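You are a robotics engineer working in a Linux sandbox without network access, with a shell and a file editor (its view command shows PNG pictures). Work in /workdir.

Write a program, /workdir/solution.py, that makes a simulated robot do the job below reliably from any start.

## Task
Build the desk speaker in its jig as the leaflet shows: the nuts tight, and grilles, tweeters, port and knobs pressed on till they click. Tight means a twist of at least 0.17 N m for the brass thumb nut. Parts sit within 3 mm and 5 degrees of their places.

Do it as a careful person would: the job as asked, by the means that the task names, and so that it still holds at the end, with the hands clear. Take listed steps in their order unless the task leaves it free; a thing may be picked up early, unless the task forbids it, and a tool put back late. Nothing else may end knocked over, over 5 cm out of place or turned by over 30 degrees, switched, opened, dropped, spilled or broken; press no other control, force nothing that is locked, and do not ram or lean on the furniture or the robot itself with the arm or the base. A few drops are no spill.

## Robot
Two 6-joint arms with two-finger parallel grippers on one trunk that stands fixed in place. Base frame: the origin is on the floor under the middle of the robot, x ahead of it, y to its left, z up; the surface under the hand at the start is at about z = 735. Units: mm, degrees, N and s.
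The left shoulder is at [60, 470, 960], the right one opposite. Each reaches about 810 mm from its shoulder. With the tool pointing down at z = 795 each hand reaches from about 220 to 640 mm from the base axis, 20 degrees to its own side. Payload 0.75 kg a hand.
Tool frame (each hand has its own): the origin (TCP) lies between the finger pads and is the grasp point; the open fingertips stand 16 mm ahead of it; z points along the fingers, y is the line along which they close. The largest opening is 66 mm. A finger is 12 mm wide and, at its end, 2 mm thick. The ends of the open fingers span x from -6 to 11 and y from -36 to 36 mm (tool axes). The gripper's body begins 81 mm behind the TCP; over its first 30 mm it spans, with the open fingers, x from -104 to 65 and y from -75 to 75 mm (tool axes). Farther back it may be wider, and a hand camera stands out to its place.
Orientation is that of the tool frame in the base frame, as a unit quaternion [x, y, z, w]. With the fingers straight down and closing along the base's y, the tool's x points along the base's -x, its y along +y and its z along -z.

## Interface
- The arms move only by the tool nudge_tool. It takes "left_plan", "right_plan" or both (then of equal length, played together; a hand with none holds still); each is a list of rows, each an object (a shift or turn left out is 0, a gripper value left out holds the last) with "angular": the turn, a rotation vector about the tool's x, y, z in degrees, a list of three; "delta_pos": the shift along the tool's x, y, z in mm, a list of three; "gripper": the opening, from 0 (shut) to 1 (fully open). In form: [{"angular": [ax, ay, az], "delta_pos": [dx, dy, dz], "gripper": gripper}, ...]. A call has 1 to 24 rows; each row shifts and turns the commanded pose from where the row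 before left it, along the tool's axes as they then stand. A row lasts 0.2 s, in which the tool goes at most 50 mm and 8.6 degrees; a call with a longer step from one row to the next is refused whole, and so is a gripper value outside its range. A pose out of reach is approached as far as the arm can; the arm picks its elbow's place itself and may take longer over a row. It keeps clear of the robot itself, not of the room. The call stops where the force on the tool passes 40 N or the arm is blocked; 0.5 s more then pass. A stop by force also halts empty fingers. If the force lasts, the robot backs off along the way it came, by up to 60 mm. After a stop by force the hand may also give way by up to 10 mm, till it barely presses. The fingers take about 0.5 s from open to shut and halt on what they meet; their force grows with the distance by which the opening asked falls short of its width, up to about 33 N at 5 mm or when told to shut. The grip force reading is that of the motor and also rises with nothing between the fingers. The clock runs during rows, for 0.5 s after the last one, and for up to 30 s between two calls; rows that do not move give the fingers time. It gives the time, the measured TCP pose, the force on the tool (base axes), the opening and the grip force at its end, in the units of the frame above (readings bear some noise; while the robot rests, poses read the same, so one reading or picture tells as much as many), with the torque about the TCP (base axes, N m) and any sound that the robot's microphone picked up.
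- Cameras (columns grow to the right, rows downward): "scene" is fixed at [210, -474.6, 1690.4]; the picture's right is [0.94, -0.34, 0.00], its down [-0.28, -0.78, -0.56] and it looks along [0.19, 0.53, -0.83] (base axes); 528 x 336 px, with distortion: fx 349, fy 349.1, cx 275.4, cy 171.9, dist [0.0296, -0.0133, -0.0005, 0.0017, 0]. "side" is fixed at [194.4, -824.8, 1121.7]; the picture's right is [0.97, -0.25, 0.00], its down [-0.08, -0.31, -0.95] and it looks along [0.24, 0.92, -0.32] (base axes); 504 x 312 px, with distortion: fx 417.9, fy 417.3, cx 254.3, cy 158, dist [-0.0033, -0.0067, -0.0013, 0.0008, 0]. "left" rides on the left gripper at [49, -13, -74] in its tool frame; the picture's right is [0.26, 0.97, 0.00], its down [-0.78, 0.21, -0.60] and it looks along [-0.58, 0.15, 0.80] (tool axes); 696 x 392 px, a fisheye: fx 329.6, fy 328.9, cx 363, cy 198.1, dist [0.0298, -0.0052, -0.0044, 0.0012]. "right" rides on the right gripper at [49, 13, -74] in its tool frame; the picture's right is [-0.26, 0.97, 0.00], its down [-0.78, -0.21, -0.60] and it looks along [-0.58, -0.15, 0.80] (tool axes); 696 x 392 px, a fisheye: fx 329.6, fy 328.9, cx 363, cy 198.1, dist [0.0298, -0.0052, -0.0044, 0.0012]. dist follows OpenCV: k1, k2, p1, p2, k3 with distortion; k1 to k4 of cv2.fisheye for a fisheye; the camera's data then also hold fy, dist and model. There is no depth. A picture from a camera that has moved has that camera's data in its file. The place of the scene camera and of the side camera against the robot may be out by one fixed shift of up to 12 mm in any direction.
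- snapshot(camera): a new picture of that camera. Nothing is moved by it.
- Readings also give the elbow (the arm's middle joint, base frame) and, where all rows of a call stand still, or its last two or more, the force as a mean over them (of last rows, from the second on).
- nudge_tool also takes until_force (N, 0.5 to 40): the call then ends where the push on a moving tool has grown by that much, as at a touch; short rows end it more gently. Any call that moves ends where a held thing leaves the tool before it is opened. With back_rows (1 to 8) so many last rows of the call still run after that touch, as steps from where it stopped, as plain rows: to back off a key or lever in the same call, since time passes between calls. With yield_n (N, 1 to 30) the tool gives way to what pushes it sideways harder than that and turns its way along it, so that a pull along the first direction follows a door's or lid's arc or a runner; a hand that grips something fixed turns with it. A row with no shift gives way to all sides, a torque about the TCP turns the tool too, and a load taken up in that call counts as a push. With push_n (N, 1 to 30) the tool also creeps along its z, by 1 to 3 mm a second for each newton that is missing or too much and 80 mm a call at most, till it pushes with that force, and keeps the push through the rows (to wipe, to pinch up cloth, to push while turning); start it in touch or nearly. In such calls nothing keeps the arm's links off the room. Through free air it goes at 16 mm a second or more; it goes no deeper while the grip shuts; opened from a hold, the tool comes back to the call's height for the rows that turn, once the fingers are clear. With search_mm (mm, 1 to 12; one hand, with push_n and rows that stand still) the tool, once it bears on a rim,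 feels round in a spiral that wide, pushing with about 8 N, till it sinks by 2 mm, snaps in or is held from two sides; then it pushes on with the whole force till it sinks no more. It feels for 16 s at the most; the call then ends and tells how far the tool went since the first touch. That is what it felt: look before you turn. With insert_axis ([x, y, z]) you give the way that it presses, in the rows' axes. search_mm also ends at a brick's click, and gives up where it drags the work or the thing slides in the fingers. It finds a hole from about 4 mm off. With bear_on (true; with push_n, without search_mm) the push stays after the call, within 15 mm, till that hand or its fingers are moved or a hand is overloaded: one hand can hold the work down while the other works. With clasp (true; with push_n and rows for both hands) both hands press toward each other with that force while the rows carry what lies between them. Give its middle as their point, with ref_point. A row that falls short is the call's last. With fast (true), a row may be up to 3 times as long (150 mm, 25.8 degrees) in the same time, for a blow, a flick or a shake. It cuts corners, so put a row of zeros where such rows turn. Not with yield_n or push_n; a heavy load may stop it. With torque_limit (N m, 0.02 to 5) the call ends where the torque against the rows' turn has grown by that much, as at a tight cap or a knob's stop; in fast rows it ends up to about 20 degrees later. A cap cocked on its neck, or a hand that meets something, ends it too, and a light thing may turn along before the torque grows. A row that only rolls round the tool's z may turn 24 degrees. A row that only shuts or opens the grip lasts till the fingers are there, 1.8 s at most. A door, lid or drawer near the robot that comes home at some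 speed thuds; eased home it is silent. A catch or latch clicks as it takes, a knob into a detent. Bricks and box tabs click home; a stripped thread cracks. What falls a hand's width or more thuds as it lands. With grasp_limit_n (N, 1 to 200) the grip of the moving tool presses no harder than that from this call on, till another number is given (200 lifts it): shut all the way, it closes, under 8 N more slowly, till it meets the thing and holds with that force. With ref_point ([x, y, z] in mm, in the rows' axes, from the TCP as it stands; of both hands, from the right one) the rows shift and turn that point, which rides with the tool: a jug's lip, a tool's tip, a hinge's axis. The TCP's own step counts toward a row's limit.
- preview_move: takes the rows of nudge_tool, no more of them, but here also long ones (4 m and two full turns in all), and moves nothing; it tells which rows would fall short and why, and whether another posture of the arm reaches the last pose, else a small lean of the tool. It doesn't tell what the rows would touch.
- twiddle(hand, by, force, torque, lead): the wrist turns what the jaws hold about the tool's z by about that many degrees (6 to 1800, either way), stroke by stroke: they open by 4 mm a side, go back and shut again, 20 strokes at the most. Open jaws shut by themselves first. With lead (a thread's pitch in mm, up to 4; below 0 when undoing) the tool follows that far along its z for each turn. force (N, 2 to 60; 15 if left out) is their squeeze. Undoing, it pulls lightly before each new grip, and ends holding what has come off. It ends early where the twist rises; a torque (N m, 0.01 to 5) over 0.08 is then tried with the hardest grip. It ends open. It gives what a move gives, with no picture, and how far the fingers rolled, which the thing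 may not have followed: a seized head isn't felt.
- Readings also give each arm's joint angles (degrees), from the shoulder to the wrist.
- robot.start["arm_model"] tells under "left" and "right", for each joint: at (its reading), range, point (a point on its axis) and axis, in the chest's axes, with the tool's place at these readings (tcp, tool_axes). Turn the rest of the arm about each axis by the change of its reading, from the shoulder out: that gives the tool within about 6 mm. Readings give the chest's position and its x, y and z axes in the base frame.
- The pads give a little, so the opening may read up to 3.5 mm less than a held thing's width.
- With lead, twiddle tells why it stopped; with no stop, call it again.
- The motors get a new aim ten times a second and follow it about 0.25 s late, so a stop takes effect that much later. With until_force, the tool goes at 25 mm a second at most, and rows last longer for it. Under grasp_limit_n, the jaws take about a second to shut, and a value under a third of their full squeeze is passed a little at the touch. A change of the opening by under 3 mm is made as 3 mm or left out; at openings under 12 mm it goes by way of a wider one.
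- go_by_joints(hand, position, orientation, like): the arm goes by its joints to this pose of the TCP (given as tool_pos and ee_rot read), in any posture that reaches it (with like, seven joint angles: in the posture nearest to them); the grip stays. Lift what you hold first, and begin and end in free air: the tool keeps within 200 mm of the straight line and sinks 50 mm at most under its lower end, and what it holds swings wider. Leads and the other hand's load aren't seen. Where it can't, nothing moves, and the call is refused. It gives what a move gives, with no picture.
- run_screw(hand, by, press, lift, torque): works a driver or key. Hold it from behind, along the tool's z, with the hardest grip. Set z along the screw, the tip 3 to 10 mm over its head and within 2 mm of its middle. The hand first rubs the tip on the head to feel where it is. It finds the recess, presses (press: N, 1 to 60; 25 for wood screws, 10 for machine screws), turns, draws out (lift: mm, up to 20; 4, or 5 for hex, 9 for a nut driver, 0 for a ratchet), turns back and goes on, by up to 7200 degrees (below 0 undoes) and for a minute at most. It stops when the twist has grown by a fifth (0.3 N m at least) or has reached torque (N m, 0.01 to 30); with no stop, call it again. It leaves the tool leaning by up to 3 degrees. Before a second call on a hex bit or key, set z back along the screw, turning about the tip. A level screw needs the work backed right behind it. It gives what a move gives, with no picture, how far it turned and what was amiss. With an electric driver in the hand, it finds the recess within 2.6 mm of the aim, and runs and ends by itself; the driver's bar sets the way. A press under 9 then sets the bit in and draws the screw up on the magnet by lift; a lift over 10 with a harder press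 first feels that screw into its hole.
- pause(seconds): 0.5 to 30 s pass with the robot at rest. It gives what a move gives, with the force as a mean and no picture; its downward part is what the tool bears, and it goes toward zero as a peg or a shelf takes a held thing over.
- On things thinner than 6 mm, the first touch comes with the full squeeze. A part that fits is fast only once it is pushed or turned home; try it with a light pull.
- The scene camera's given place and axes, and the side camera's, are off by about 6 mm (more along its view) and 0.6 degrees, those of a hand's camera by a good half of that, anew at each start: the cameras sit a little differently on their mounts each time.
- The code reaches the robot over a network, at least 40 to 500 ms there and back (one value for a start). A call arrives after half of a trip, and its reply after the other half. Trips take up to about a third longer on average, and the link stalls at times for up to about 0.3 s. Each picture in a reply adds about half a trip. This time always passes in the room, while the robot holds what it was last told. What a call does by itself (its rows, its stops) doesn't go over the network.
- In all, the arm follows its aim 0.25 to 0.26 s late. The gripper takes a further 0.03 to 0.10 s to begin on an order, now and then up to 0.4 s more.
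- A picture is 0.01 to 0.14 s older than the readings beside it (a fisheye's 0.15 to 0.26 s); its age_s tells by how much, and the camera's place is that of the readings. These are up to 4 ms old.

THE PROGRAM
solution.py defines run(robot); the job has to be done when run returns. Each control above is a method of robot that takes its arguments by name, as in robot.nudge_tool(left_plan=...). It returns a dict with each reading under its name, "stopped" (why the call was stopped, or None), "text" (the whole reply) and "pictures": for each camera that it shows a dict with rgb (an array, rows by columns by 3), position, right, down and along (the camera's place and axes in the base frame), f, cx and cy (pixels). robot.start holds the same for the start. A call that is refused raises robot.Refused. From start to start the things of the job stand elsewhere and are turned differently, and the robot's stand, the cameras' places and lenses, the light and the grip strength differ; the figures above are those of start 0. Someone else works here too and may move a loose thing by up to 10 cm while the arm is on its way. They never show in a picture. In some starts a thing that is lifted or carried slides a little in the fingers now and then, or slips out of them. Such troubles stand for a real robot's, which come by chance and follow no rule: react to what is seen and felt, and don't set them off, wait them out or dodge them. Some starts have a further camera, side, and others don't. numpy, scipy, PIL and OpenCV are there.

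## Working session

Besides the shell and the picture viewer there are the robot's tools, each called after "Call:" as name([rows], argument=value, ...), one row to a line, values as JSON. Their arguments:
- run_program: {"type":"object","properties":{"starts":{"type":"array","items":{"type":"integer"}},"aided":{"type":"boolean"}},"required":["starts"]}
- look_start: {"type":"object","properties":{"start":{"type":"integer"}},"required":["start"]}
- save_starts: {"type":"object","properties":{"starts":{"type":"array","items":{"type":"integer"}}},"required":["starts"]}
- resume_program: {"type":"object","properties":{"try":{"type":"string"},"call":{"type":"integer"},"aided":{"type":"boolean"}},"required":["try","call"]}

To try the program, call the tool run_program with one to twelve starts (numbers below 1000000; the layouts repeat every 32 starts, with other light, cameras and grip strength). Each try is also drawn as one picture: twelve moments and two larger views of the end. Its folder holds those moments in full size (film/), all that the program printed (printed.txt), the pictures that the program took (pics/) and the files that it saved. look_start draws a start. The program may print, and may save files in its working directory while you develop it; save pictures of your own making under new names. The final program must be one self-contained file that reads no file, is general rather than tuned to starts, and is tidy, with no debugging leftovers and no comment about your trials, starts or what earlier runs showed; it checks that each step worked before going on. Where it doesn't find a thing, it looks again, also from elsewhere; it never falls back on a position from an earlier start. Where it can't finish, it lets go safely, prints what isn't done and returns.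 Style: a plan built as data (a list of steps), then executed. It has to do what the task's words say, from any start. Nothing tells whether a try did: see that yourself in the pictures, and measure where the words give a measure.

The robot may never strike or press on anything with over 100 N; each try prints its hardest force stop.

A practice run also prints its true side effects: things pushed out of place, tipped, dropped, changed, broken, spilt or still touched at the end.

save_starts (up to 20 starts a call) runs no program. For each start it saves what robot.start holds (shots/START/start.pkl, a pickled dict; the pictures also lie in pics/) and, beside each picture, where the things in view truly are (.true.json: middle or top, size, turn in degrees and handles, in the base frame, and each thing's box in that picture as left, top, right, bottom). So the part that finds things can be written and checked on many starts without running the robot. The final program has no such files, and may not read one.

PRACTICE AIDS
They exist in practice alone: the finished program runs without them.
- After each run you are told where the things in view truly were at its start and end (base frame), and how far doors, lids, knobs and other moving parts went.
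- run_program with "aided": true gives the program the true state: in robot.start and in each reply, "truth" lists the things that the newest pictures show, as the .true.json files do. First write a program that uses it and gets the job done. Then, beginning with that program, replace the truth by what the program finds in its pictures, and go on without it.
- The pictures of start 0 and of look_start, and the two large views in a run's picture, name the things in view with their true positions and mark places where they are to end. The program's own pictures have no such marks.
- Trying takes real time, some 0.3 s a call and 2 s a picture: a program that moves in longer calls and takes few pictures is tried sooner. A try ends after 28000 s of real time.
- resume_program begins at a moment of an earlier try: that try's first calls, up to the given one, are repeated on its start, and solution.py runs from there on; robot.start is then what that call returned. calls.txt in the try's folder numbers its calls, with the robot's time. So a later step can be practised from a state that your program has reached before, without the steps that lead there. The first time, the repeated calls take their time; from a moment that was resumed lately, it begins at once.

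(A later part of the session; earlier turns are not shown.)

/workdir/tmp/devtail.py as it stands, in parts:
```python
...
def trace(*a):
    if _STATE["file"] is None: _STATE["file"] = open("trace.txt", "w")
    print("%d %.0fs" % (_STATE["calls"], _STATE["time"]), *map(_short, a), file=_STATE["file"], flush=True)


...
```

```bash
cd /workdir; f(){ awk -v a=$2 -v b=$3 '$1>=a && $1<=b' runs/018_start$1/trace.txt | grep -vE "places|SAID go_by" | cut -d' ' -f1,3- | cut -c1-135; echo; }; f 32 336 360 | tail -24; f 37 424 439 | tail -17; f 51 508 525 | tail -17
```

```text
340 held nut 1.00 62 [-0.39 0.00 -1.82 -0.14 -0.48 0.04] 1.00 [-0.38 0.00 -1.84 -0.18 -0.57 0.05]
340 host 0.78 110 [-0.35 -0.13 1.19 -0.42 -0.11 0.21]
340 line up [0.55 -0.43 -14.7 -0.85 -0.52 0.05]
342 held nut 0.98 61 [0.02 0.02 -0.03 -0.06 -0.19 0.02] 0.98 [0.03 0.02 -0.03 -0.08 -0.24 0.02]
342 host 0.83 94 [-0.21 -0.16 1.35 -0.40 -0.14 0.23]
342 line up [-0.57 0.93 0.54 -0.14 0.05 0.14]
343 settle [0.42 -0.32 0.65 -0.19 0.02 0.10]
344 feed 6.95 [0.46 -0.05 8.36 0.07 -0.20 0.09]
345 feed 3.86 [0.73 -0.18 5.27 -0.26 -0.07 0.02]
346 feed 3.00 [0.63 -0.14 4.37 -0.17 -0.03 -0.01]
346 dropped [0.63 -0.14 4.37 -0.17 -0.03 -0.01] 22.90
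347 lean [-0.44 0.02 4.44 -0.26 0.16 0.06]
348 scrub 0 -1.11 1.99 1.17 [-0.43 -0.01 -0.03]
349 first stroke 225 [0.26 1.28 -2.77 0.04 0.00 134.7] 0.00
351 host 0.71 92 [-0.60 0.02 0.75 -0.26 0.03 0.44]
351 seated nut 0.49 36 0.37 [6.76 4.89 6.30 4.62 -0.14 0.05]
352 LOST nut it has fallen off its stud
356 look for nut [532.7 254.5 812.5] False None
359 look for nut [532.7 254.5 812.5] False None

425 line up [-1.43 -1.06 0.75 -0.02 0.09 0.00]
426 settle [0.79 1.03 -1.96 0.14 0.24 -0.09]
427 settle [-0.22 0.21 0.02 0.27 0.30 -0.05]
428 feed 6.32 [0.70 -0.37 7.74 -0.03 -0.19 0.10]
429 feed 3.24 [0.25 0.19 5.05 0.09 -0.12 0.14]
430 feed 3.00 [0.58 -0.17 4.85 0.10 -0.17 -0.20]
430 dropped [0.58 -0.17 4.85 0.10 -0.17 -0.20] 22.90
431 lean [-1.95 -0.31 4.86 -0.91 0.51 0.75]
432 scrub 0 -2.64 2.48 4.38 [-0.93 0.12 0.15]
433 scrub 1.50 -2.53 -4.51 4.04 [-0.85 1.29 0.19]
434 scrub 0 -0.08 2.00 4.23 [-0.68 0.32 -0.09]
435 scrub -1.50 -2.41 -4.19 3.72 [-0.60 1.14 0.40]
436 first stroke 120 [-3.97 8.54 -0.46 0.34 1.35 -119.7] 0.05
438 host 0.62 69 [-1.01 -0.29 0.54 0.32 0.38 0.77]
438 seated nut 0.70 69 0.54 [-10.9 4.80 3.46 -7.67 -11.9 -0.01]
439 LOST nut it has fallen off its stud

509 feed 3.00 [-0.26 -0.12 5.23 -0.01 0.17 0.06]
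509 dropped [-0.26 -0.12 5.23 -0.01 0.17 0.06] 23.00
510 lean [-0.23 -0.53 5.07 -0.66 -0.35 0.22]
511 scrub 0 -4.29 2.97 4.54 [-0.48 -0.88 -0.26]
512 scrub 1.50 -2.88 -4.56 4.23 [-1.13 -0.12 -0.09]
513 scrub 0 0.98 2.51 4.32 [-0.45 -0.67 -0.14]
514 scrub -1.50 -2.16 -4.47 3.43 [-1.10 -0.19 0.01]
515 first stroke 120 [-8.39 -3.82 -0.99 -1.43 0.01 -119.6] -0.01
517 host 0.59 261 [0.87 -1.17 -0.28 -0.11 0.03 -0.07]
517 seated nut 0.41 40 0.29 [-6.69 -3.07 -0.71 0.51 -5.08 -0.01]
518 stroke -1.47 -0.03 [-1.72 0.63 -1.52 -0.33 -0.29 -119.8] 22.80
520 stroke 0 -0.01 [-1.75 0.04 -1.46 -0.48 -0.03 -120.1] 24.40
522 stroke 0 -0.01 [-1.30 0.74 -1.12 -0.31 -0.03 -119.7] 23.00
524 host 0.61 271 [1.27 -1.08 -0.50 -0.07 0.11 0.00]
524 seated nut 0.41 28 0.31 [-9.30 -7.22 -6.65 0.67 -3.28 -0.00]
525 LOST nut it has fallen off its stud
```

```bash
cd /workdir; cat tmp/tt.py; cat tmp/t42.py
```

```text
"""tt.py run from to name... : truth of the things that move, per call, with the arm's force"""
import pickle,sys,numpy as np
r,a,b=sys.argv[1],int(sys.argv[2]),int(sys.argv[3]); names=sys.argv[4:]
L=pickle.load(open(f'/workdir/runs/{r}/log.pkl','rb')); n=0; last=set()
for e in L:
    if 'name' not in e: continue
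    n+=1
    if 'reply' not in e or n>b: continue
    R=e['reply']; now={(t['name'].split()[-1],*map(int,t['centre']),int(t['yaw']),t['tilt']) for t in R.get('truth',[]) if not names or any(x in t['name'] for x in names)}
    if n>=a:
        s=[s for s in('left','right') if s+'_plan' in e['kw']]
        arm=' '.join('%s p%s F%s w%.1f'%(x[0],np.round(R[x+'_tool_pos']).astype(int).tolist(),np.round(R[x+'_force']).astype(int).tolist(),R[x+'_width']) for x in s).replace(', ',' ')
        if now-last or '-a' in names: print(n,arm or e['name'],' '.join(str(x).replace("'",'').replace(', ',' ') for x in sorted(now-last)))
    last=now or last
import pickle,numpy as np,sys,glob,os,re
np.set_printoptions(suppress=True,precision=1,linewidth=200)
LAY=pickle.load(open('lay.pkl','rb'))
for d in sorted(glob.glob(f'/workdir/runs/{sys.argv[1]}_start*')):
    if not os.path.isdir(d): continue
    s=int(d.split('start')[1]); L=[e for e in pickle.load(open(d+'/log.pkl','rb')) if 'name' in e]; C=LAY[s%32][1][:2,3]
    def state(n):
        T=L[n-1].get('reply',{}).get('truth',[]); B=[t for t in T if 'baffle' in t['name']]; 
        r=L[n-1].get('reply',{})
        N=[t for t in T if 'nut' in t['name'] and t['centre'][2]>812]
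        P=sorted([t['centre'][:2] for t in T if 'pad' in t['name'] and t['centre'][2]>752],key=lambda c:c[1])
        if not B or not N: return None
        N.sort(key=lambda t:np.linalg.norm(np.subtract(t['centre'][:2],r[side+'_tool_pos'][:2])))
        o=np.array(N[0]['centre'][:2])-B[0]['centre'][:2]; o=o-np.sign(o)*(50,120)
        return o.astype(int),int(N[0]['centre'][2]-820),N[0]['tilt'],np.array(B[0]['centre'][:2])-C,np.array(P),int(N[0]['yaw'])
    last=None
    for l in open(d+'/trace.txt'):
        w=l.split()
        if len(w)>3 and w[2]=='LEG': side=w[6]; pitch=w[7]
        if len(w)>3 and w[2] in('line','settle'): last=int(w[0])
        if len(w)>3 and w[2]=='first':
            n=int(w[0]); S=[state(k) for k in range(last,n+1)]
            if any(x is None for x in S): continue
            t=['(%d %d)z%d'%(*x[0],x[1])+('t%d'%x[2] if x[2]>1 else '') for x in S]
            print(s,last,side[0],pitch,' '.join(t),'| cab',(S[-1][3]-S[0][3]).astype(int),'pads',(S[-1][4]-S[0][4]).ravel().astype(int) if len(S[0][4])==len(S[-1][4]) else '')
```

```bash
cd /workdir/tmp; python3 t42.py 018 | sed 's/pads.*//' | cut -c1-175
```

```text
32 270 l 0 (-1 -1)z10 (0 -2)z8t3 (0 -3)z8t9 (0 -3)z8t9 (-2 0)z6 (-1 0)z6 (-1 1)z6 (0 1)z6 (-1 1)z7 (-2 1)z6 | cab [0 1] 
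32 343 l 16 (-1 -1)z11 (-1 4)z8 (-1 6)z8t11 (-1 6)z8t13 (-2 6)z8t13 (0 5)z8t15 (-7 -6)z6t21 | cab [0 0] 
32 422 l 0 (1 15)z2t13 (0 16)z2t10 (0 16)z3t25 (0 17)z3t36 (0 18)z3t37 (1 18)z3t38 (0 19)z3t36 (2 20)z3t34 (0 1)z0 | cab [0 0] 
32 632 l 0 (-1 1)z0 (-1 1)z0 (-1 1)z0 (-1 1)z0 (-1 1)z0 | cab [0 0] 
32 841 l 0 (-1 1)z0 (-2 1)z0 (-1 1)z0 (-1 1)z0 (0 0)z0 (-1 0)z0 | cab [-1  0] 
32 1049 l 0 (-1 1)z0 (-1 1)z0 (-1 1)z0 (-1 1)z0 (-1 1)z0 (-1 1)z0 | cab [1 0] 
32 1256 l 0 (-1 0)z0 (-1 0)z0 (-1 0)z0 (-1 0)z0 (-1 0)z0 (-1 0)z0 | cab [0 0] 
32 1466 l 0 (-1 1)z0 (-1 1)z0 (-1 1)z0 (-1 1)z0 (-1 0)z0 (-1 0)z0 | cab [0 0] 
33 263 l 0 (1 -1)z10 (2 -2)z8 (0 1)z8 (0 1)z6 (-1 1)z6 (0 1)z6 (0 1)z6 | cab [0 0] 
33 361 l 8 (2 0)z11t2 (2 0)z9t2 (2 0)z8 (0 1)z6 (0 1)z6 | cab [0 0] 
33 433 r 0 (-1 4)z11 (-1 3)z9 (-1 0)z6 (-1 0)z6 (-1 0)z6 (0 1)z6 (-1 1)z6 (-1 1)z6 | cab [0 0] 
34 277 l 0 (0 1)z12 (-1 1)z6 (-1 1)z6 (-1 1)z6 (-1 1)z6 (0 1)z6 | cab [1 1] 
34 544 r 16 (-2 0)z9 (-1 0)z6 (-1 0)z6 (-1 0)z6 (0 0)z6 (0 0)z6 | cab [0 0] 
34 661 r 32 (-2 -1)z9 (0 0)z6 (0 0)z6 (-1 1)z7 (0 1)z6 (-1 1)z7 (-1 1)z6 | cab [ 0 -1] 
35 283 l 0 (1 -1)z11 (-1 1)z6 (-1 1)z6 (-1 1)z6 (-1 0)z6 (-1 0)z6 | cab [1 1] 
35 341 l 0 (1 -1)z10 (0 1)z6 (0 1)z6 (0 1)z6 (0 0)z6 (0 0)z6 | cab [0 0] 
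35 505 r 0 (2 3)z10 (1 2)z8t4 (0 1)z6 (0 1)z6 (0 1)z6 (-1 1)z8 (0 0)z6 (-1 1)z6 (2 -2)z10 | cab [ 0 -1] 
35 583 r 0 (6 -4)z4t45 (7 -5)z4t43 (7 -5)z4t43 (7 -5)z4t43 (7 -5)z4t43 (7 -5)z4t43 (7 -5)z4t43 (7 -5)z4t43 | cab [0 0] 
36 586 l 8 (7 3)z16t4 (7 3)z16t5 (6 4)z16t5 (13 1)z14t5 (20 1)z10t5 | cab [-12   2] 
36 659 l 16 (142 -8)z9 (141 -7)z6 (141 -7)z6 (141 -7)z6 (142 -8)z6 (142 -8)z6 | cab [0 0] 
36 723 r 0 (43 -8)z9 (45 -7)z8t9 (45 -7)z8t9 (45 -7)z8t9 (40 -7)z7t4 (42 -7)z6 (40 -9)z6 (41 -9)z6 | cab [0 0] 
36 809 r 24 (141 -10)z9 (142 -8)z8 (141 -9)z6 (141 -8)z6 (140 -9)z7 (141 -9)z6 (141 -9)z6 | cab [0 0] 
37 353 l 8 (-1 -1)z10 (0 0)z6 (0 0)z6 (0 0)z6 (-1 0)z6 (-1 0)z6 | cab [-1  0] 
37 427 l 24 (-4 -2)z14 (-3 -2)z11 (-4 -2)z8 (-4 -2)z8t2 (-6 -2)z8t2 (-3 -5)z8t5 (-9 -1)z8t5 (-2 -3)z8t6 (-9 -2)z8t6 (-9 5)z4t8 | cab [0 0] 
37 514 r 0 (4 0)z12 (3 0)z9 (3 0)z8t3 (3 0)z8t4 (0 0)z6 (0 0)z6 | cab [0 1] 
37 591 r 28 (0 -2)z9 (-1 0)z6 (-1 0)z6 (0 0)z6 (0 0)z6 (0 0)z6 (0 1)z6 (0 0)z6 | cab [ 0 -2] 
39 354 l 0 (0 1)z7 (0 0)z6 (0 0)z6 (0 0)z6 (0 0)z7 (-1 -1)z6 | cab [1 0] 
39 614 r 0 (2 1)z12 (1 -1)z6 (1 -1)z6 (1 -1)z6 (1 -1)z6 (0 -1)z6 (0 0)z6 | cab [ 1 -1] 
39 708 r 28 (2 -1)z12 (1 -1)z6 (0 -1)z6 (0 -1)z6 (2 0)z6 (1 -1)z6 (1 0)z6 (1 -1)z6 (1 -1)z6 | cab [1 0] 
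41 327 l 0 (0 -1)z10 (0 -2)z8t3 (0 -3)z8t4 (0 1)z8t6 (0 0)z6 (0 1)z6 (0 1)z6 (-1 0)z6 (0 1)z6 | cab [-1  1] 
41 590 r 0 (2 2)z12 (2 2)z8t2 (3 2)z8t3 (3 2)z8t3 (0 0)z6 (0 0)z6 | cab [1 1] 
41 653 r 28 (1 0)z12 (0 1)z6 (0 1)z6 (0 1)z6 (0 0)z6 (0 0)z6 (0 0)z6 (-1 0)z6 (-1 0)z6 | cab [0 0] 
45 294 l 0 (0 0)z11 (-1 0)z6 (-1 0)z6 (-1 0)z6 (0 1)z6 (-1 0)z6 (0 1)z6 (0 1)z6 | cab [0 0] 
45 456 r 28 (-2 3)z10 (-2 3)z8t2 (-1 4)z8t10 (0 3)z8t10 (1 -3)z8t13 (0 0)z6 (0 0)z6 | cab [-1  1] 
48 318 l 24 (0 -1)z9 (0 -2)z8t2 (0 -2)z8t2 (0 -2)z8t2 (0 -5)z8t2 (0 1)z6 (0 1)z6 | cab [-1  1] 
48 400 l 24 (-1 0)z11 (0 0)z6 (0 0)z6 (0 0)z6 (0 0)z6 (-1 0)z6 | cab [0 0] 
48 495 r 0 (0 2)z10 (0 3)z8 (0 3)z8t2 (0 3)z8t2 (2 6)z8t2 (-6 3)z8 (0 0)z6 (0 0)z6 | cab [0 0] 
48 554 r 0 (0 2)z10 (0 2)z8t2 (1 3)z8 (1 2)z8 (0 0)z6 (-1 0)z6 | cab [ 0 -1] 
51 315 l 20 (-2 -1)z10 (-2 1)z6 (-2 1)z6 (-2 1)z6 (-2 0)z6 (-2 0)z6 | cab [0 0] 
51 396 l 8 (-1 0)z12 (0 0)z6 (0 0)z6 (0 0)z6 (-1 0)z6 (0 0)z6 | cab [-1  0] 
51 507 r 16 (1 -3)z10 (1 -4)z8t8 (1 -4)z8t10 (1 -4)z8t9 (7 -5)z8t10 (1 -9)z7t11 (3 -2)z8t9 (0 -8)z8t10 (-7 -8)z4t12 | cab [0 0] 
51 543 r 16 (1 -2)z11t14 (1 -3)z7t16 (1 -1)z7t7 (1 -1)z7t7 (1 0)z6 (0 0)z6 | cab [ 0 -1] 
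51 647 r 32 (0 -2)z12 (0 4)z8t3 (1 4)z8t3 (0 0)z8t6 (0 0)z6 (0 1)z6 | cab [1 0] 
55 238 l 0 (0 -1)z10 (-1 0)z6 (-1 0)z6 (-1 0)z6 (-1 0)z6 (-1 0)z6 (-1 1)z6 (0 1)z6 (-1 0)z7 (-1 0)z6 | cab [0 1] 
55 315 l 0 (0 0)z10 (0 1)z6 (0 0)z6 (0 0)z6 (1 0)z6 (0 0)z6 (0 0)z6 (0 0)z6 | cab [0 0] 
55 390 r 0 (3 0)z13 (3 0)z10 (3 0)z8t2 (3 -1)z8t2 (0 0)z6 (-1 1)z6 (0 0)z6 (0 0)z6 (0 0)z6 | cab [-1 -2] 
```

```bash
cd /workdir/tmp; cat > t52.py <<'EOF'
import pickle,numpy as np,sys,glob,os
from scipy.spatial.transform import Rotation as Ro
np.set_printoptions(suppress=True,precision=1,linewidth=200,sign=' ')
for d in sorted(glob.glob(f'/workdir/runs/{sys.argv[1]}_start*')):
    s=int(d.split('start')[1])
    if s in (32,36) and 0: continue
    L=[e for e in pickle.load(open(d+'/log.pkl','rb')) if 'name' in e]
    def true(n):
        r=L[n-1].get('reply',{}); T=r.get('truth',[]); B=[t for t in T if 'baffle' in t['name']]
        N=[t for t in T if 'nut' in t['name'] and t['centre'][2]>812]
        if not B or not N: return None
        N.sort(key=lambda t:np.linalg.norm(np.subtract(t['centre'][:2],r[side+'_tool_pos'][:2])))
        o=np.array(N[0]['centre'][:2])-B[0]['centre'][:2]; return np.r_[o-np.sign(o)*(50,120),N[0]['centre'][2]-820]
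    rec=None
    for l in open(d+'/trace.txt'):
        w=l.replace('[',' ').replace(']',' ').split()
        if len(w)<4: continue
        n=int(w[0])
        if w[2]=='LEG': side=w[6]; pitch=w[7]; rec={'scr':[]} if w[3]=='nut' and w[5]=='screw_on' else None
        if rec is None: continue
        if w[2]=='line':
            t=true(n); R=Ro.from_quat(L[n-2]['reply'][side+'_ee_rot']).as_matrix()
            if t is None: rec=None; continue
            b=np.array([-float(w[4]),-float(w[5]),14.3-float(w[6])]); rec['e']=t-b; x=R[:2,0]/np.linalg.norm(R[:2,0]); y=R[:2,1]/np.linalg.norm(R[:2,1]); rec['ax']=np.array([x,y])
        if w[2]=='settle': 
            t=true(n); rec['s']=t-np.array([float(w[3]),float(w[4]),float(w[5])+10.8])
        if w[2]=='scrub': rec['scr'].append('%.1f%s'%(float(w[5]),'*' if true(n) is not None and true(n)[2]<7.5 and np.abs(true(n)[:2]).max()<2.5 else ''))
        if w[2]=='first' and 'e' in rec and np.abs(rec['e']).max()<9:
            print(s,n,side[0],'%2s'%pitch,'seen err',rec['e'],'tool',rec['ax']@rec['e'][:2],'drift',rec['s']-rec['e'],' '.join(rec['scr']))
EOF
python3 t52.py 018 | sort -k3,3 -k4,4n
```

```text
Traceback (most recent call last):
  File "/workdir/tmp/t52.py", line 22, in <module>
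    t=true(n); R=Ro.from_quat(L[n-2]['reply'][side+'_ee_rot']).as_matrix()
  File "/workdir/tmp/t52.py", line 12, in true
    N.sort(key=lambda t:np.linalg.norm(np.subtract(t['centre'][:2],r[side+'_tool_pos'][:2])))
    ~~~~~~^^^^^^^^^^^^^^^^^^^^^^^^^^^^^^^^^^^^^^^^^^^^^^^^^^^^^^^^^^^^^^^^^^^^^^^^^^^^^^^^^^^
  File "/workdir/tmp/t52.py", line 12, in <lambda>
    N.sort(key=lambda t:np.linalg.norm(np.subtract(t['centre'][:2],r[side+'_tool_pos'][:2])))
                                                                   ~^^^^^^^^^^^^^^^^^^
KeyError: 'left_tool_pos'
```

```bash
cd /workdir/tmp; python3 - <<'EOF'
s=open('t52.py').read()
s=s.replace("r=L[n-1].get('reply',{}); T=r.get('truth',[])","r=L[n-1].get('reply',{}); r=r if side+'_tool_pos' in r else L[n-2].get('reply',{}); T=r.get('truth',[])").replace("if not B or not N: return None","if not B or not N or side+'_tool_pos' not in r: return None")
s=s.replace("t=true(n); rec['s']=t-","t=true(n)\n            if t is None: rec=None; continue\n            rec['s']=t-")
open('t52.py','w').write(s)
EOF
python3 t52.py 018 | sort -k3,3 -k4,4n
```

```text
32 279 l  0 seen err [-1.3 -0.9 -0.1] tool [ 0.9  1.3] drift [ 0.   0.6 -0.4] 0.5* -1.5* 0.5* -1.3*
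33 269 l  0 seen err [ 0.9 -1.4 -0.6] tool [ 1.1 -1.2] drift [ 0.5  0.4  0.2] -1.3* -2.4* -0.9*
34 282 l  0 seen err [-0.2  1.4  0.6] tool [-1.4  0.1] drift [ 0.2 -0.1 -0.2] 0.7*
35 288 l  0 seen err [ 0.2 -0.9 -0.9] tool [ 0.8 -0.4] drift [ 0.6 -0.1  0.3] -0.6*
35 346 l  0 seen err [ 0.2 -1.4 -0.8] tool [ 1.3 -0.5] drift [ 0.3  0.3 -0.6] -0.4*
39 359 l  0 seen err [ 0.6 -0.  -0.5] tool [-0.1 -0.6] drift [ 0.   0.7 -1.2] 0.1*
41 335 l  0 seen err [ 0.  -1.  -0.4] tool [ 1.  -0.3] drift [-0.3  0.1 -0.1] -0.3* -1.3* -0.5* -2.0*
45 301 l  0 seen err [ 0.5 -0.1  0.1] tool [ 0.1 -0.5] drift [-0.5  0.3  0.4] 0.1* -2.1* -0.4*
55 247 l  0 seen err [-0.3 -0.6 -0.5] tool [ 0.7  0.2] drift [ 0.1 -0.7 -0.3] 0.0* -0.7* -0.3* -1.4*
55 322 l  0 seen err [-0.8 -0.9 -0.7] tool [ 0.9  0.8] drift [ 0.5  0.7  0.1] 0.4* -1.5* 0.5*
33 365 l  8 seen err [ 1.8 -1.2 -1. ] tool [ 1.2 -1.8] drift [ 0.   1.1  1.2] -0.5*
36 590 l  8 seen err [ 2.7  4.2 -1.2] tool [-4.8 -1.3] drift [ 4.6 -0.4  3.6] 2.6
37 358 l  8 seen err [-0.7 -0.4 -1.2] tool [ 0.5  0.5] drift [-0.3 -0.7  0.5] 0.2*
51 401 l  8 seen err [-1.7 -1.9  1.2] tool [ 2.4 -0.9] drift [-0.3  1.3  0.5] 1.2*
32 349 l 16 seen err [-1.6 -0.1 -0.8] tool [ 0.1  1.6] drift [ 0.1 -0.6  0.3] 2.0
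51 320 l 20 seen err [-1.6 -1.1  0. ] tool [ 1.1  1.6] drift [-0.1  0.4  0.2] 1.0*
37 436 l 24 seen err [-3.4 -2.1  3.4] tool [ 4.  -0.1] drift [-0.4 -0.1 -0.3] 2.5 -4.5 2.0 -4.2
48 324 l 24 seen err [ 0.1 -0.5  0.1] tool [ 0.3 -0.4] drift [ 0.2 -0.4 -0.6] 2.8 -3.3*
48 405 l 24 seen err [-0.6 -0.3 -0.2] tool [ 0.6 -0.3] drift [-0.3 -0.  -0.3] 0.0*
33 440 r  0 seen err [ 0.4  2.2  0.1] tool [-0.1 -2.2] drift [-1.1  0.5 -0.3] -0.2* -2.3*
35 513 r  0 seen err [ 0.7  1.7 -0.1] tool [ 0.1 -1.9] drift [ 0.6  0.8  0.1] -0.9* -2.4 -0.7* -3.0*
37 519 r  0 seen err [ 2.5  0.3  0.7] tool [ 2.3 -1. ] drift [ 0.8 -0.4 -0.3] 0.1*
39 620 r  0 seen err [ 1.4  0.6  1.2] tool [ 1.3 -0.9] drift [ 0.   0.6 -0.1] -1.1* -1.8*
41 595 r  0 seen err [ 1.8  2.4  0.7] tool [ 1.  -2.8] drift [ 0.3 -0.5 -0.1] -0.9*
48 502 r  0 seen err [ 0.8  2.5 -0.8] tool [-0.5 -2.6] drift [-0.2 -0.7  0.6] 3.8 -4.4 -1.2*
48 559 r  0 seen err [ 0.1  2.7 -0.9] tool [-1.2 -2.4] drift [ 0.4 -0.4  0.7] -1.9*
55 398 r  0 seen err [ 2.6 -0.3  0.2] tool [ 2.6 -0.4] drift [ 0.1  0.4 -0. ] -0.9* -3.4* -1.0* -3.4*
34 549 r 16 seen err [-2.6  0.1 -0.7] tool [-0.6  2.5] drift [ 0.3 -0.2  0.3] 2.2*
51 515 r 16 seen err [ 1.1 -3.5 -1.5] tool [ 3.6 -0.3] drift [ 0.1  0.5  1.3] 3.0 -4.6 2.5 -4.5
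51 548 r 16 seen err [ 2.1 -2.6  0.1] tool [ 2.9 -1.4] drift [-0.9  0.1  0.1] 0.2*
37 598 r 28 seen err [ 0.4 -2.1 -1.1] tool [ 1.9 -1. ] drift [-0.2  0.5 -0.1] 0.9* -1.4* -0.1*
39 716 r 28 seen err [ 1.8 -0.4  0.6] tool [ 0.4 -1.8] drift [-0.1 -0.1 -0. ] 0.4* -3.4* -1.1* -3.0*
41 661 r 28 seen err [ 1.1 -1.  -0.5] tool [ 0.9 -1.1] drift [-0.3  0.9  0.6] 0.4* -0.9* -0.3* -2.6*
45 462 r 28 seen err [-1.   1.7 -0.2] tool [-1.7  1. ] drift [-0.7  0.9 -0.5] 1.2*
34 667 r 32 seen err [-2.  -1.1  0.8] tool [ 1.7  1.5] drift [ 0.2 -0.2 -0.3] 1.1* -2.2*
51 652 r 32 seen err [-0.3 -2.3 -1. ] tool [ 2.3 -0.4] drift [ 0.4  0.2 -0.1] 0.2*
```

```bash
cd /workdir/tmp; cat ov.py; ls ../runs/018_start37 | grep -E "o042[0-9]"; ls ../runs/018_start51 | grep -E "o050[0-9]"; ls ../runs/018_start48 | grep -E "o049[0-9]"; grep -E "^42[0-9] " ../runs/018_start37/trace.txt | grep -E "held|host|line" | cut -c1-150;  grep -E "^50[0-9] " ../runs/018_start51/trace.txt | grep -E "held|host|line" | cut -c1-150; grep -E "^49[0-9] " ../runs/018_start48/trace.txt | grep -E "held|host|line" | cut -c1-150
```

```text
import sys,cv2,numpy as np
# ov.py run cols name... (overlay jpgs; optional crop via env C=x0,y0,x1,y1 ; scale S)
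import os
run=sys.argv[1]; cols=int(sys.argv[2]); ims=[]
S=float(os.environ.get('S',0.6)); C=os.environ.get('C')
import glob
for n in sys.argv[3:]:
    r=run
    if '/' in n: r,n=n.split('/'); r=run.split('_')[0]+'_start'+r
    num,_,tag=n.partition('_')
    f=sorted(glob.glob(f'/workdir/runs/{r}/o{int(num):04d}_{tag}*.jpg'))[-1]
    im=cv2.imread(f)
    if C: x0,y0,x1,y1=map(int,C.split(',')); im=im[y0:y1,x0:x1]
    im=cv2.resize(im,None,fx=S,fy=S,interpolation=cv2.INTER_AREA)
    cv2.putText(im,r[-2:].strip('t')+' '+os.path.basename(f)[1:-4],(4,16),0,.5,(0,255,255),1,cv2.LINE_AA); ims.append(im)
while len(ims)%cols: ims.append(ims[0]*0)
cv2.imwrite('/workdir/tmp/a.png',np.vstack([np.hstack(ims[i:i+cols]) for i in range(0,len(ims),cols)]))
o0423_held.jpg
o0423_host.jpg
o0425_held.jpg
o0425_host.jpg
o0501_held.jpg
o0501_host.jpg
o0503_held.jpg
o0503_host.jpg
o0492_held.jpg
o0492_host.jpg
o0494_held.jpg
o0494_host.jpg
423 840s held nut 0.98 60 [-0.57 0.20 0.99 -0.10 0.06 0.04] 0.98 [-0.65 0.23 1.18 -0.14 -0.00 0.06]
423 840s host 0.72 55 [-2.85 -0.99 2.65 0.02 -0.01 0.54]
423 840s line up [-4.86 -3.27 -11.2 -0.21 -0.20 0.58]
425 843s held nut 0.95 58 [-0.01 0.02 0.00 -0.01 0.04 0.00] 0.95 [-0.00 0.02 -0.00 0.01 0.05 -0.01]
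425 843s host 0.78 62 [-3.85 -1.88 3.21 0.07 0.04 0.57]
425 843s line up [-1.43 -1.06 0.75 -0.02 0.09 0.00]
501 1076s held nut 0.98 61 [-0.20 -0.08 -0.04 0.02 0.13 -0.01] 1.00 [-0.17 -0.08 -0.10 0.04 0.24 -0.01]
501 1076s host 0.67 287 [1.10 -1.16 -0.35 -0.11 0.07 -0.07]
501 1076s line up [1.27 -0.14 -15.8 -0.02 0.06 -0.01]
503 1078s held nut 1.00 63 [0.17 0.00 -0.44 0.02 0.12 -0.01] 1.00 [0.19 0.01 -0.52 0.06 0.24 -0.02]
503 1078s host 0.65 258 [1.17 -1.20 -0.23 -0.12 0.11 -0.03]
503 1078s line up [1.11 0.54 0.78 0.21 -0.11 -0.09]
492 1087s held nut 0.92 56 [-0.38 -0.05 -0.90 -0.03 0.03 0.00] 0.92 [-0.33 -0.04 -0.99 -0.07 0.09 0.00]
492 1087s host 0.82 278 [0.57 2.36 0.30 0.01 0.10 -0.00]
492 1087s line up [0.47 2.58 -17.5 -0.03 0.15 -0.08]
494 1089s held nut 0.87 53 [0.07 0.02 -0.11 -0.09 0.11 -0.00] 0.90 [0.10 0.05 -0.17 -0.08 0.16 -0.00]
494 1089s host 0.83 266 [0.35 2.51 0.08 -0.02 -0.00 0.10]
494 1089s line up [-0.23 0.51 -0.49 0.08 -0.20 0.21]
```

```bash
cd /workdir/tmp; S=0.55 python3 ov.py 018_start37 2 425_host 51/503_host 48/494_host 32/342_host
```

```text
(no output)
```

View /workdir/tmp/a.png

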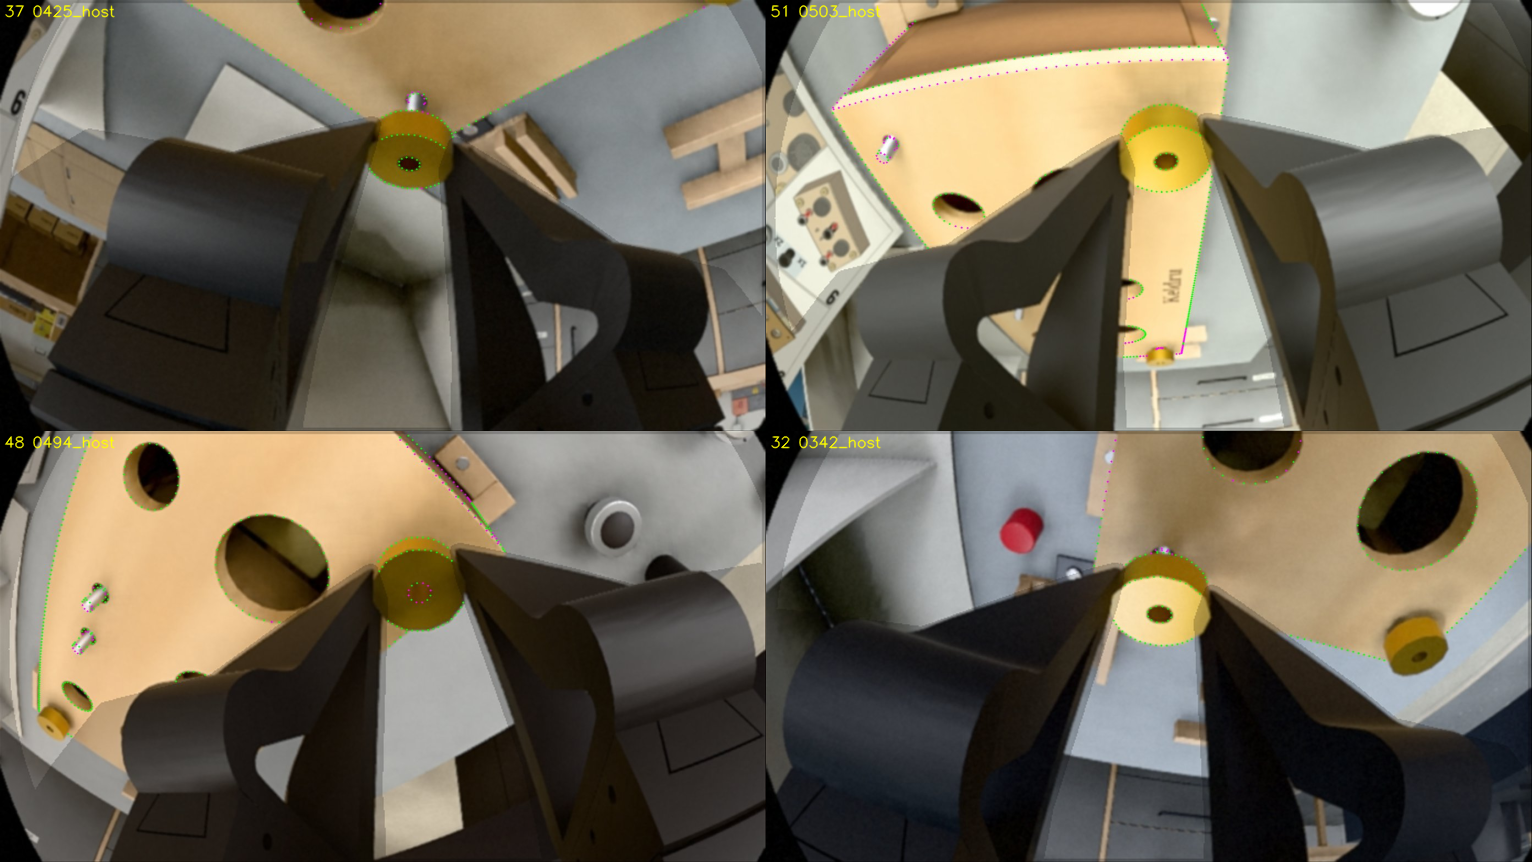

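```bash
cd /workdir; f(){ awk -v a=$2 -v b=$3 '$1>=a && $1<=b' runs/018_start$1/trace.txt | grep -vE "places|SAID go_by" | cut -d' ' -f1,3- | cut -c1-135; echo; }; f 35 511 516;  f 35 585 622 | tail -32; f 32 356 415 | grep -E "look for|LEG|sight"; python3 tmp/tt.py 018_start32 349 356 nut
```

```text
511 scrub 0 -1.18 -0.71 5.66 [-0.24 0.05 0.00]
512 scrub -1.50 -1.08 -2.98 5.22 [-0.32 0.04 0.05]
513 first stroke 240 [0.15 -3.75 8.92 -0.38 -0.09 120.1] 0.00
515 host 0.76 279 [0.09 1.89 -0.18 -0.09 0.06 0.05]
515 seated nut 0.30 26 0.26 [-0.50 -9.28 -8.60 -1.59 0.36 -0.02]
516 LOST nut it has fallen off its stud

585 lean [-0.33 -0.98 19.5 -0.26 0.10 0.05]
586 scrub 0 0.14 2.71 21.18 [0.39 -0.50 0.09]
587 scrub 1.50 0.99 -3.91 20.14 [-0.44 0.32 -0.02]
588 scrub 0 1.02 3.73 21.17 [0.54 -0.74 0.23]
589 scrub -1.50 -2.57 -4.48 20.17 [-0.54 0.16 0.33]
590 first stroke 135 [-2.12 -4.81 22.6 1.05 -0.43 -134.9] 0.02
592 host 0.87 188 [-0.70 2.75 -0.11 -0.16 -0.27 -0.02]
592 seated nut 0.08 8 0.04 [-0.95 1.16 1.65 0.04 -0.08 -0.00]
593 stroke 22.65 0.04 [0.09 0.09 12.5 0.95 -0.31 -134.7] 0.00
599 host 0.85 180 [-0.62 2.64 -0.03 -0.13 -0.36 0.07]
599 seated nut 0.40 35 0.29 [11.2 -10.4 -1.12 1.23 2.66 -0.00]
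600 LOST nut it has fallen off its stud
604 look for nut [434.0 -88.8 841.8] True [441.2 -100.7 814.3]
604 LEG nut 6.10 screw_on right 0 135 [441.2 -100.7 814.3] 90.00 [436.1 -87.6 813.0] -164.44
606 sight nut 0.94 91 0.89 [1.27 0.58 -0.80 0.18 -0.09 0.00]
608 sight nut 0.91 88 0.84 [-0.64 0.43 -0.67 0.09 0.06 -0.00]
609 down [-1.44 -1.38 -8.06]
610 LOST nut the fingers did not get hold of it
613 look for nut [441.7 -99.9 813.4] True [441.3 -100.9 814.3]
613 LEG nut 6.79 screw_on right 0 120 [441.3 -100.9 814.3] -30.00 [436.1 -87.6 813.0] 15.56
615 sight nut 0.95 88 0.91 [-2.08 1.54 -1.15 0.01 -0.05 -0.00]
617 sight nut 0.87 81 0.74 [0.03 0.21 0.05 0.06 0.02 -0.00]
618 down [-0.66 1.34 -8.13]
619 LOST nut the fingers did not get hold of it
622 look for nut [439.1 -99.0 813.7] True [441.0 -100.7 814.3]
622 LEG nut 7.28 screw_on right 0 240 [441.0 -100.7 814.3] 120.00 [436.1 -87.6 813.0] -164.44

356 look for nut [532.7 254.5 812.5] False None
359 look for nut [532.7 254.5 812.5] False None
362 look for nut [533.6 352.1 734.3] False None
365 look for nut [533.6 132.1 734.3] False None
368 look for nut [333.6 352.1 734.3] False None
371 look for nut [333.6 132.1 734.3] False None
374 look for nut [533.6 572.1 734.3] False None
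378 look for nut [533.6 -87.9 734.3] False None
382 look for nut [333.6 572.1 734.3] False None
386 look for nut [333.6 -87.9 734.3] False None
389 look for nut [533.6 -307.9 734.3] True [425.2 -462.0 737.1]
389 LEG nut 9.18 set_down right 0 0 [425.2 -462.0 737.1] -0.00 [318.6 -20.0 735.0] 60.00
391 sight nut 0.97 94 0.91 [-0.57 0.42 -1.46 0.01 -0.09 -0.00]
393 sight nut 0.94 90 0.51 [0.12 0.23 0.12 0.05 -0.08 -0.00]
403 LEG nut 3.31 screw_on left 0 225 [318.4 -20.7 735.0] -60.00 [533.0 252.3 813.0] 90.26
407 sight nut 0.98 95 0.93 [3.60 3.65 -0.31 -0.05 -0.05 -0.00]
409 sight nut 0.94 90 0.85 [0.50 -0.35 0.55 -0.09 0.03 0.00]
349 l p[529 250 833] F[-12 4 0] w22.9 (nut 524 244 826 114 21)
350 l p[529 254 833] F[-10 6 1] w35.9 (nut 536 261 822 -92 15)
352 l p[528 254 850] F[1 -1 -5] w31.9 (nut 532 262 822 -94 15)
```

```bash
cd /workdir; f(){ awk -v a=$2 -v b=$3 '$1>=a && $1<=b' runs/018_start$1/trace.txt | grep -vE "places|SAID go_by" | cut -d' ' -f1,3- | cut -c1-135; echo; }; f 35 516 584 | grep -vE "False None" | head -50;  python3 tmp/tt.py 018_start35 512 600 nut | cut -c1-150; ls runs/018_start32 | grep -E "o035|o036"
```

```text
516 LOST nut it has fallen off its stud
536 look for nut [335.0 32.9 734.3] True [437.3 -88.2 813.7]
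536 LEG nut 3.27 screw_on right 0 240 [437.3 -88.2 813.7] 45.00 [436.1 -87.6 813.0] 165.56
539 sight nut 0.50 49 0.37 [5.03 -5.01 0.23 -0.05 -0.04 -0.00]
539 LOST nut it is not where it was
562 look for nut [535.0 -407.1 734.3] True [431.1 -561.9 736.1]
562 LEG nut 6.62 screw_on right 0 135 [431.1 -561.9 736.1] -15.00 [436.1 -87.6 813.0] -164.44
564 sight nut 0.99 96 0.95 [-0.58 -0.53 -2.98 -0.05 -0.03 -0.00]
566 sight nut 0.99 95 0.81 [0.30 -0.06 -1.95 0.11 -0.10 -0.00]
567 down [-0.57 1.13 -3.78]
568 shut 23.00 5.40 [-1.17 1.77 -3.34]
572 held nut 0.91 62 [0.06 -0.20 0.66 0.02 0.30 -0.00] 0.93 [0.06 -0.19 0.66 0.02 0.55 -0.00]
572 host 0.89 183 [-0.66 2.71 -0.00 -0.16 -0.21 0.01]
572 line up [-0.59 2.28 -21.4 -0.39 0.60 0.01]
574 held nut 0.90 61 [-0.07 -0.00 0.05 -0.02 0.20 0.00] 0.90 [-0.02 0.04 -0.08 -0.03 0.43 0.00]
574 host 0.99 176 [-0.78 2.36 0.03 -0.14 -0.37 0.02]
574 line up [-2.22 -0.23 -8.93 -0.48 0.63 -0.01]
576 held nut 0.93 62 [0.03 0.11 -0.56 -0.12 0.02 0.00] 0.93 [0.05 0.11 -0.61 -0.20 0.10 0.00]
576 host 0.98 173 [-0.73 2.44 0.19 -0.17 -0.15 0.03]
576 line up [-2.72 -1.03 -8.76 -0.60 1.05 0.01]
578 held nut 0.96 64 [0.02 -0.01 -0.10 -0.14 0.07 0.00] 0.96 [0.03 -0.01 -0.11 -0.23 0.13 0.00]
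578 host 0.98 173 [-0.61 2.79 -0.05 -0.11 -0.36 0.05]
578 line up [-1.97 -0.69 -8.95 -0.10 0.47 0.08]
580 settle [2.62 2.33 9.29 0.69 -0.81 -0.13]
581 settle [0.60 1.10 5.47 0.53 -0.64 0.15]
582 settle [-0.60 -0.12 5.12 0.35 -0.22 0.03]
583 settle [-0.43 -0.19 5.06 0.34 -0.34 0.07]
584 feed 11.36 [1.03 0.99 17.8 0.32 -0.41 0.11]
584 dropped [1.03 0.99 17.8 0.32 -0.41 0.11] 23.00

512 r p[429 -98 841] F[14 14 -5] w23.0 (nut 429 -90 826 143 0) (nut 530 150 820 81 0)
513 r p[433 -102 844] F[7 7 -3] w23.0 (nut 432 -93 830 -97 0)
514 r p[430 -96 853] F[10 11 -2] w35.9 (nut 436 -95 824 -107 46)
575 r p[429 -97 864] F[4 3 6] w23.0 (nut 436 -94 824 -107 45)
576 snapshot (nut 436 -94 824 -107 46)
579 r p[429 -96 862] F[4 5 6] w23.0 (nut 436 -94 824 -107 45)
580 r p[429 -95 860] F[4 4 6] w23.0 (nut 437 -94 824 -106 45)
581 r p[428 -96 857] F[3 4 4] w23.0 (nut 436 -95 824 -106 45)
584 r p[428 -96 858] F[-8 -8 -1] w23.0 (nut 437 -96 824 -106 43)
591 r p[426 -99 867] F[7 7 -2] w35.9 (nut 438 -97 823 -104 38)
593 r p[432 -97 849] F[-9 -8 0] w0.0 (nut 434 -104 822 -137 14)
594 r p[432 -97 849] F[-6 -5 0] w35.9 (nut 435 -103 820 -138 0)
o0351_host.jpg
o0351_seated.jpg
o0356_stray.jpg
o0359_stray.jpg
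o0362_stray.jpg
o0365_stray.jpg
o0368_stray.jpg
```

```bash
cd /workdir/tmp; S=0.5 python3 ov.py 018_start32 2 362_stray 389_stray 35/515_seated 35/608_sight
```

```text
(no output)
```

View /workdir/tmp/a.png

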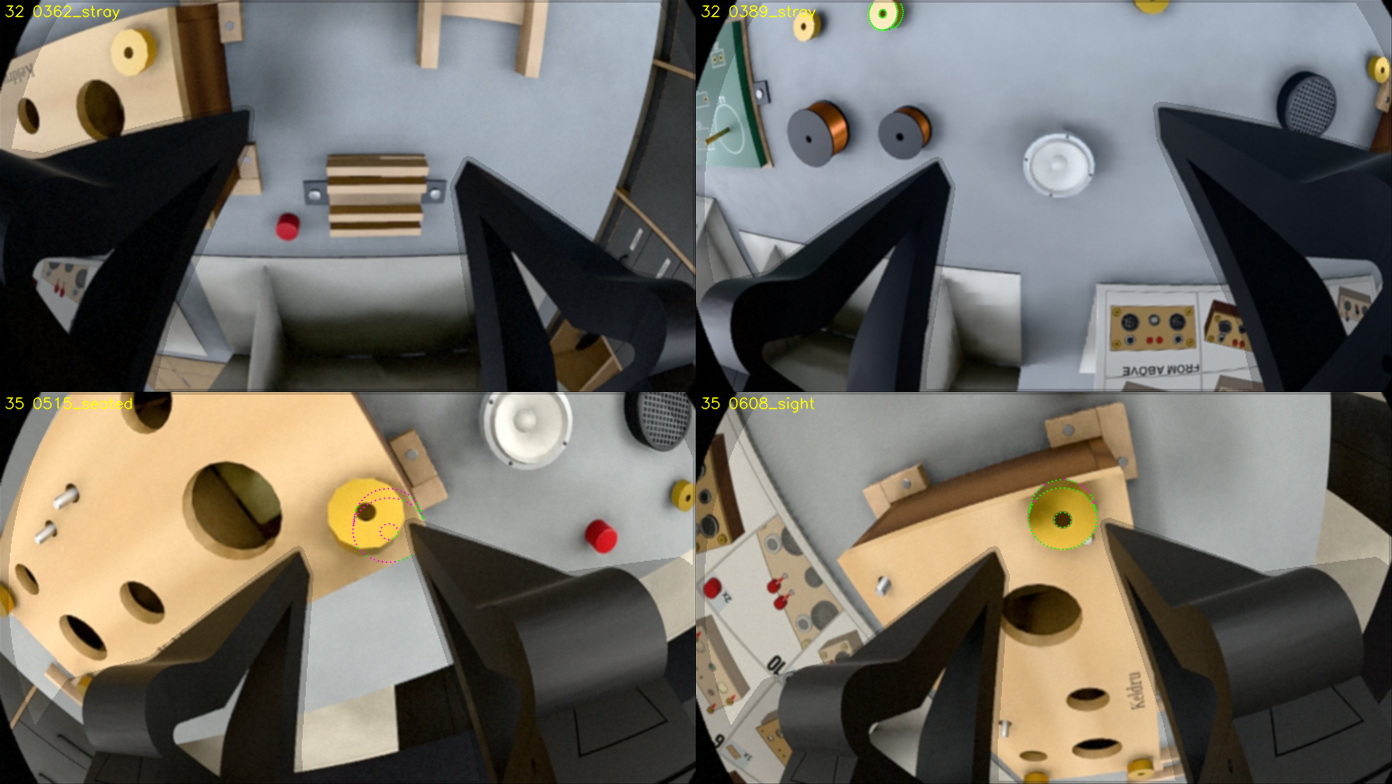

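```bash
cd /workdir; grep -E "SAID|REFUSED" runs/018_start35/trace.txt | awk '$1>500 && $1<760' | cut -c1-330 | head; grep -hE "SAID|REFUSED" runs/018_start*/trace.txt | cut -d' ' -f3- | sed -E 's/[0-9.]+/N/g' | cut -c1-200 | sort | uniq -c | sort -rn | head -24
```

```text
     89 SAID nudge_tool stopped in row N (left hand): the held thing left the tool; the commanded pose is now the measured one stopped in row N (left hand): the held thing left the tool; the commanded pose is
     61 SAID nudge_tool None heard: snap
     46 SAID nudge_tool stopped in row N (right hand): the held thing left the tool; the commanded pose is now the measured one stopped in row N (right hand): the held thing left the tool; the commanded pose 
      9 SAID nudge_tool None left hand out of reach, approached as far as the arm can: row N (row N: the arm would meet the robot's body; short by N mm and N degrees)
      5 SAID nudge_tool stopped in row N (right hand): the force on the tool passed its limit at N N (the readings are from after the stop); the commanded pose is now the measured one stopped in row N (right 
      4 SAID nudge_tool stopped in row N (left hand): the force on the tool passed its limit at N N (the readings are from after the stop); the commanded pose is now the measured one stopped in row N (left ha
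      1 SAID nudge_tool stopped in row N (right hand): the held thing left the tool; the commanded pose is now the measured one heard: thud | stopped in row N (right hand): the held thing left the tool; the c
```

```bash
cd /workdir; cat > tmp/t53.py <<'EOF'
import pickle,sys,numpy as np
r,a,b=sys.argv[1],int(sys.argv[2]),int(sys.argv[3])
L=[e for e in pickle.load(open(f'/workdir/runs/{r}/log.pkl','rb')) if 'name' in e]
for n in range(a,b+1):
    e=L[n-1]; R=e.get('reply',{})
    if e['name']=='snapshot': continue
    s=[s for s in('left','right') if s+'_plan' in e['kw']] or [e['kw'].get('hand')]
    x=s[0]; rows=e['kw'].get(x+'_plan',[])
    print(n,e['name'][:5],len(rows),np.round(R[x+'_tool_pos']).astype(int),np.round(R[x+'_force']).astype(int),R[x+'_width'],np.round(R[x+'_joint angles']).astype(int),R.get('stopped'),[l for l in R['text'].split('\n') if l and not l.startswith(('left_','right_','chest','time'))])
EOF
python3 tmp/t53.py 018_start35 590 610 | cut -c1-260; grep -h "meet the robot" runs/018_start*/trace.txt | head -3 | cut -c1-200; grep -c "meet the robot" runs/018_start*/trace.txt
```

```text
590 nudge 10 [432 -96 863] [-8 -8 -1] 23.0 [ 44  42   0  64   3  76 -12] None ["right joints allow a turn about the tool's z of: [180.0, -160.0]"]
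591 nudge 11 [426 -99 867] [ 7  7 -2] 35.9 [  44   40    0   67    3   75 -147] None ["right joints allow a turn about the tool's z of: [320.0, -20.0]"]
593 nudge 11 [432 -97 849] [-9 -8  0] 0.0 [ 44  43   0  64   3  75 -13] None ["right joints allow a turn about the tool's z of: [180.0, -160.0]"]
594 nudge 1 [432 -97 849] [-6 -5  0] 35.9 [ 44  43   0  64   3  75 -13] None ["right joints allow a turn about the tool's z of: [180.0, -160.0]"]
595 nudge 4 [433 -96 876] [ 1  2 -4] 35.9 [ 44  41   0  63   3  78 -13] None ["right joints allow a turn about the tool's z of: [180.0, -160.0]"]
596 nudge 12 [429 -98 886] [ 2  3 -3] 35.9 [ 44  40   0  63   4  79 -80] None ["right joints allow a turn about the tool's z of: [250.0, -90.0]"]
597 nudge 14 [ 426 -100  886] [ 8  7 -1] 35.9 [  44   39    0   65    3   78 -147] None ["right joints allow a turn about the tool's z of: [320.0, -20.0]"]
598 nudge 9 [ 426 -101  865] [-1 -1  3] 35.9 [  44   40    0   67    3   75 -148] None ["right joints allow a turn about the tool's z of: [320.0, -20.0]"]
600 nudge 7 [ 426 -101  891] [ 2  0 -5] 30.0 [  44   38    0   65    3   78 -148] None ["right joints allow a turn about the tool's z of: [320.0, -20.0]"]
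601 nudge 2 [ 427 -101  892] [ 4  3 -2] 30.0 [  44   38    0   65    3   78 -148] None ["right joints allow a turn about the tool's z of: [320.0, -20.0]"]
602 nudge 14 [ 405 -123  908] [ 9  9 -2] 65.9 [ 45  32   0  73   0  78 -71] None ["right joints allow a turn about the tool's z of: [240.0, -100.0]"]
603 nudge 17 [ 381 -147  918] [8 8 0] 65.9 [44 27  0 79  3 81  2] None ["right joints allow a turn about the tool's z of: [170.0, -170.0]"]
605 nudge 12 [ 436 -120  911] [-8 -6 -1] 65.9 [ 42  36   0  65   4  81 -44] None ["right joints allow a turn about the tool's z of: [220.0, -130.0]"]
607 nudge 10 [ 440 -105  861] [-3 -3  1] 35.9 [ 42  42   0  64   4  76 -44] None ["right joints allow a turn about the tool's z of: [210.0, -130.0]"]
609 nudge 6 [ 439 -105  857] [3 1 3] 35.9 [ 43  42   0  65   4  74 -44] None ["right joints allow a turn about the tool's z of: [210.0, -130.0]"]
610 nudge 4 [ 440 -104  884] [-1  0 -3] 35.9 [ 42  40   0  64   4  77 -44] None ["right joints allow a turn about the tool's z of: [210.0, -130.0]"]
23 74s SAID nudge_tool None left hand out of reach, approached as far as the arm can: row 4 (row 4: the arm would meet the robot's body; short by 4.0 mm and 0.0 degrees)
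33 94s SAID nudge_tool None left hand out of reach, approached as far as the arm can: row 3 (row 3: the arm would meet the robot's body; short by 4.0 mm and 0.0 degrees)
39 106s SAID nudge_tool None left hand out of reach, approached as far as the arm can: row 11 (row 11: the arm would meet the robot's body; short by 8.0 mm and 4.0 degrees)
runs/018_start32/trace.txt:0
runs/018_start33/trace.txt:0
runs/018_start34/trace.txt:0
runs/018_start35/trace.txt:0
runs/018_start36/trace.txt:0
runs/018_start37/trace.txt:0
runs/018_start39/trace.txt:0
runs/018_start41/trace.txt:0
runs/018_start45/trace.txt:0
runs/018_start48/trace.txt:0
runs/018_start51/trace.txt:0
runs/018_start55/trace.txt:9
```

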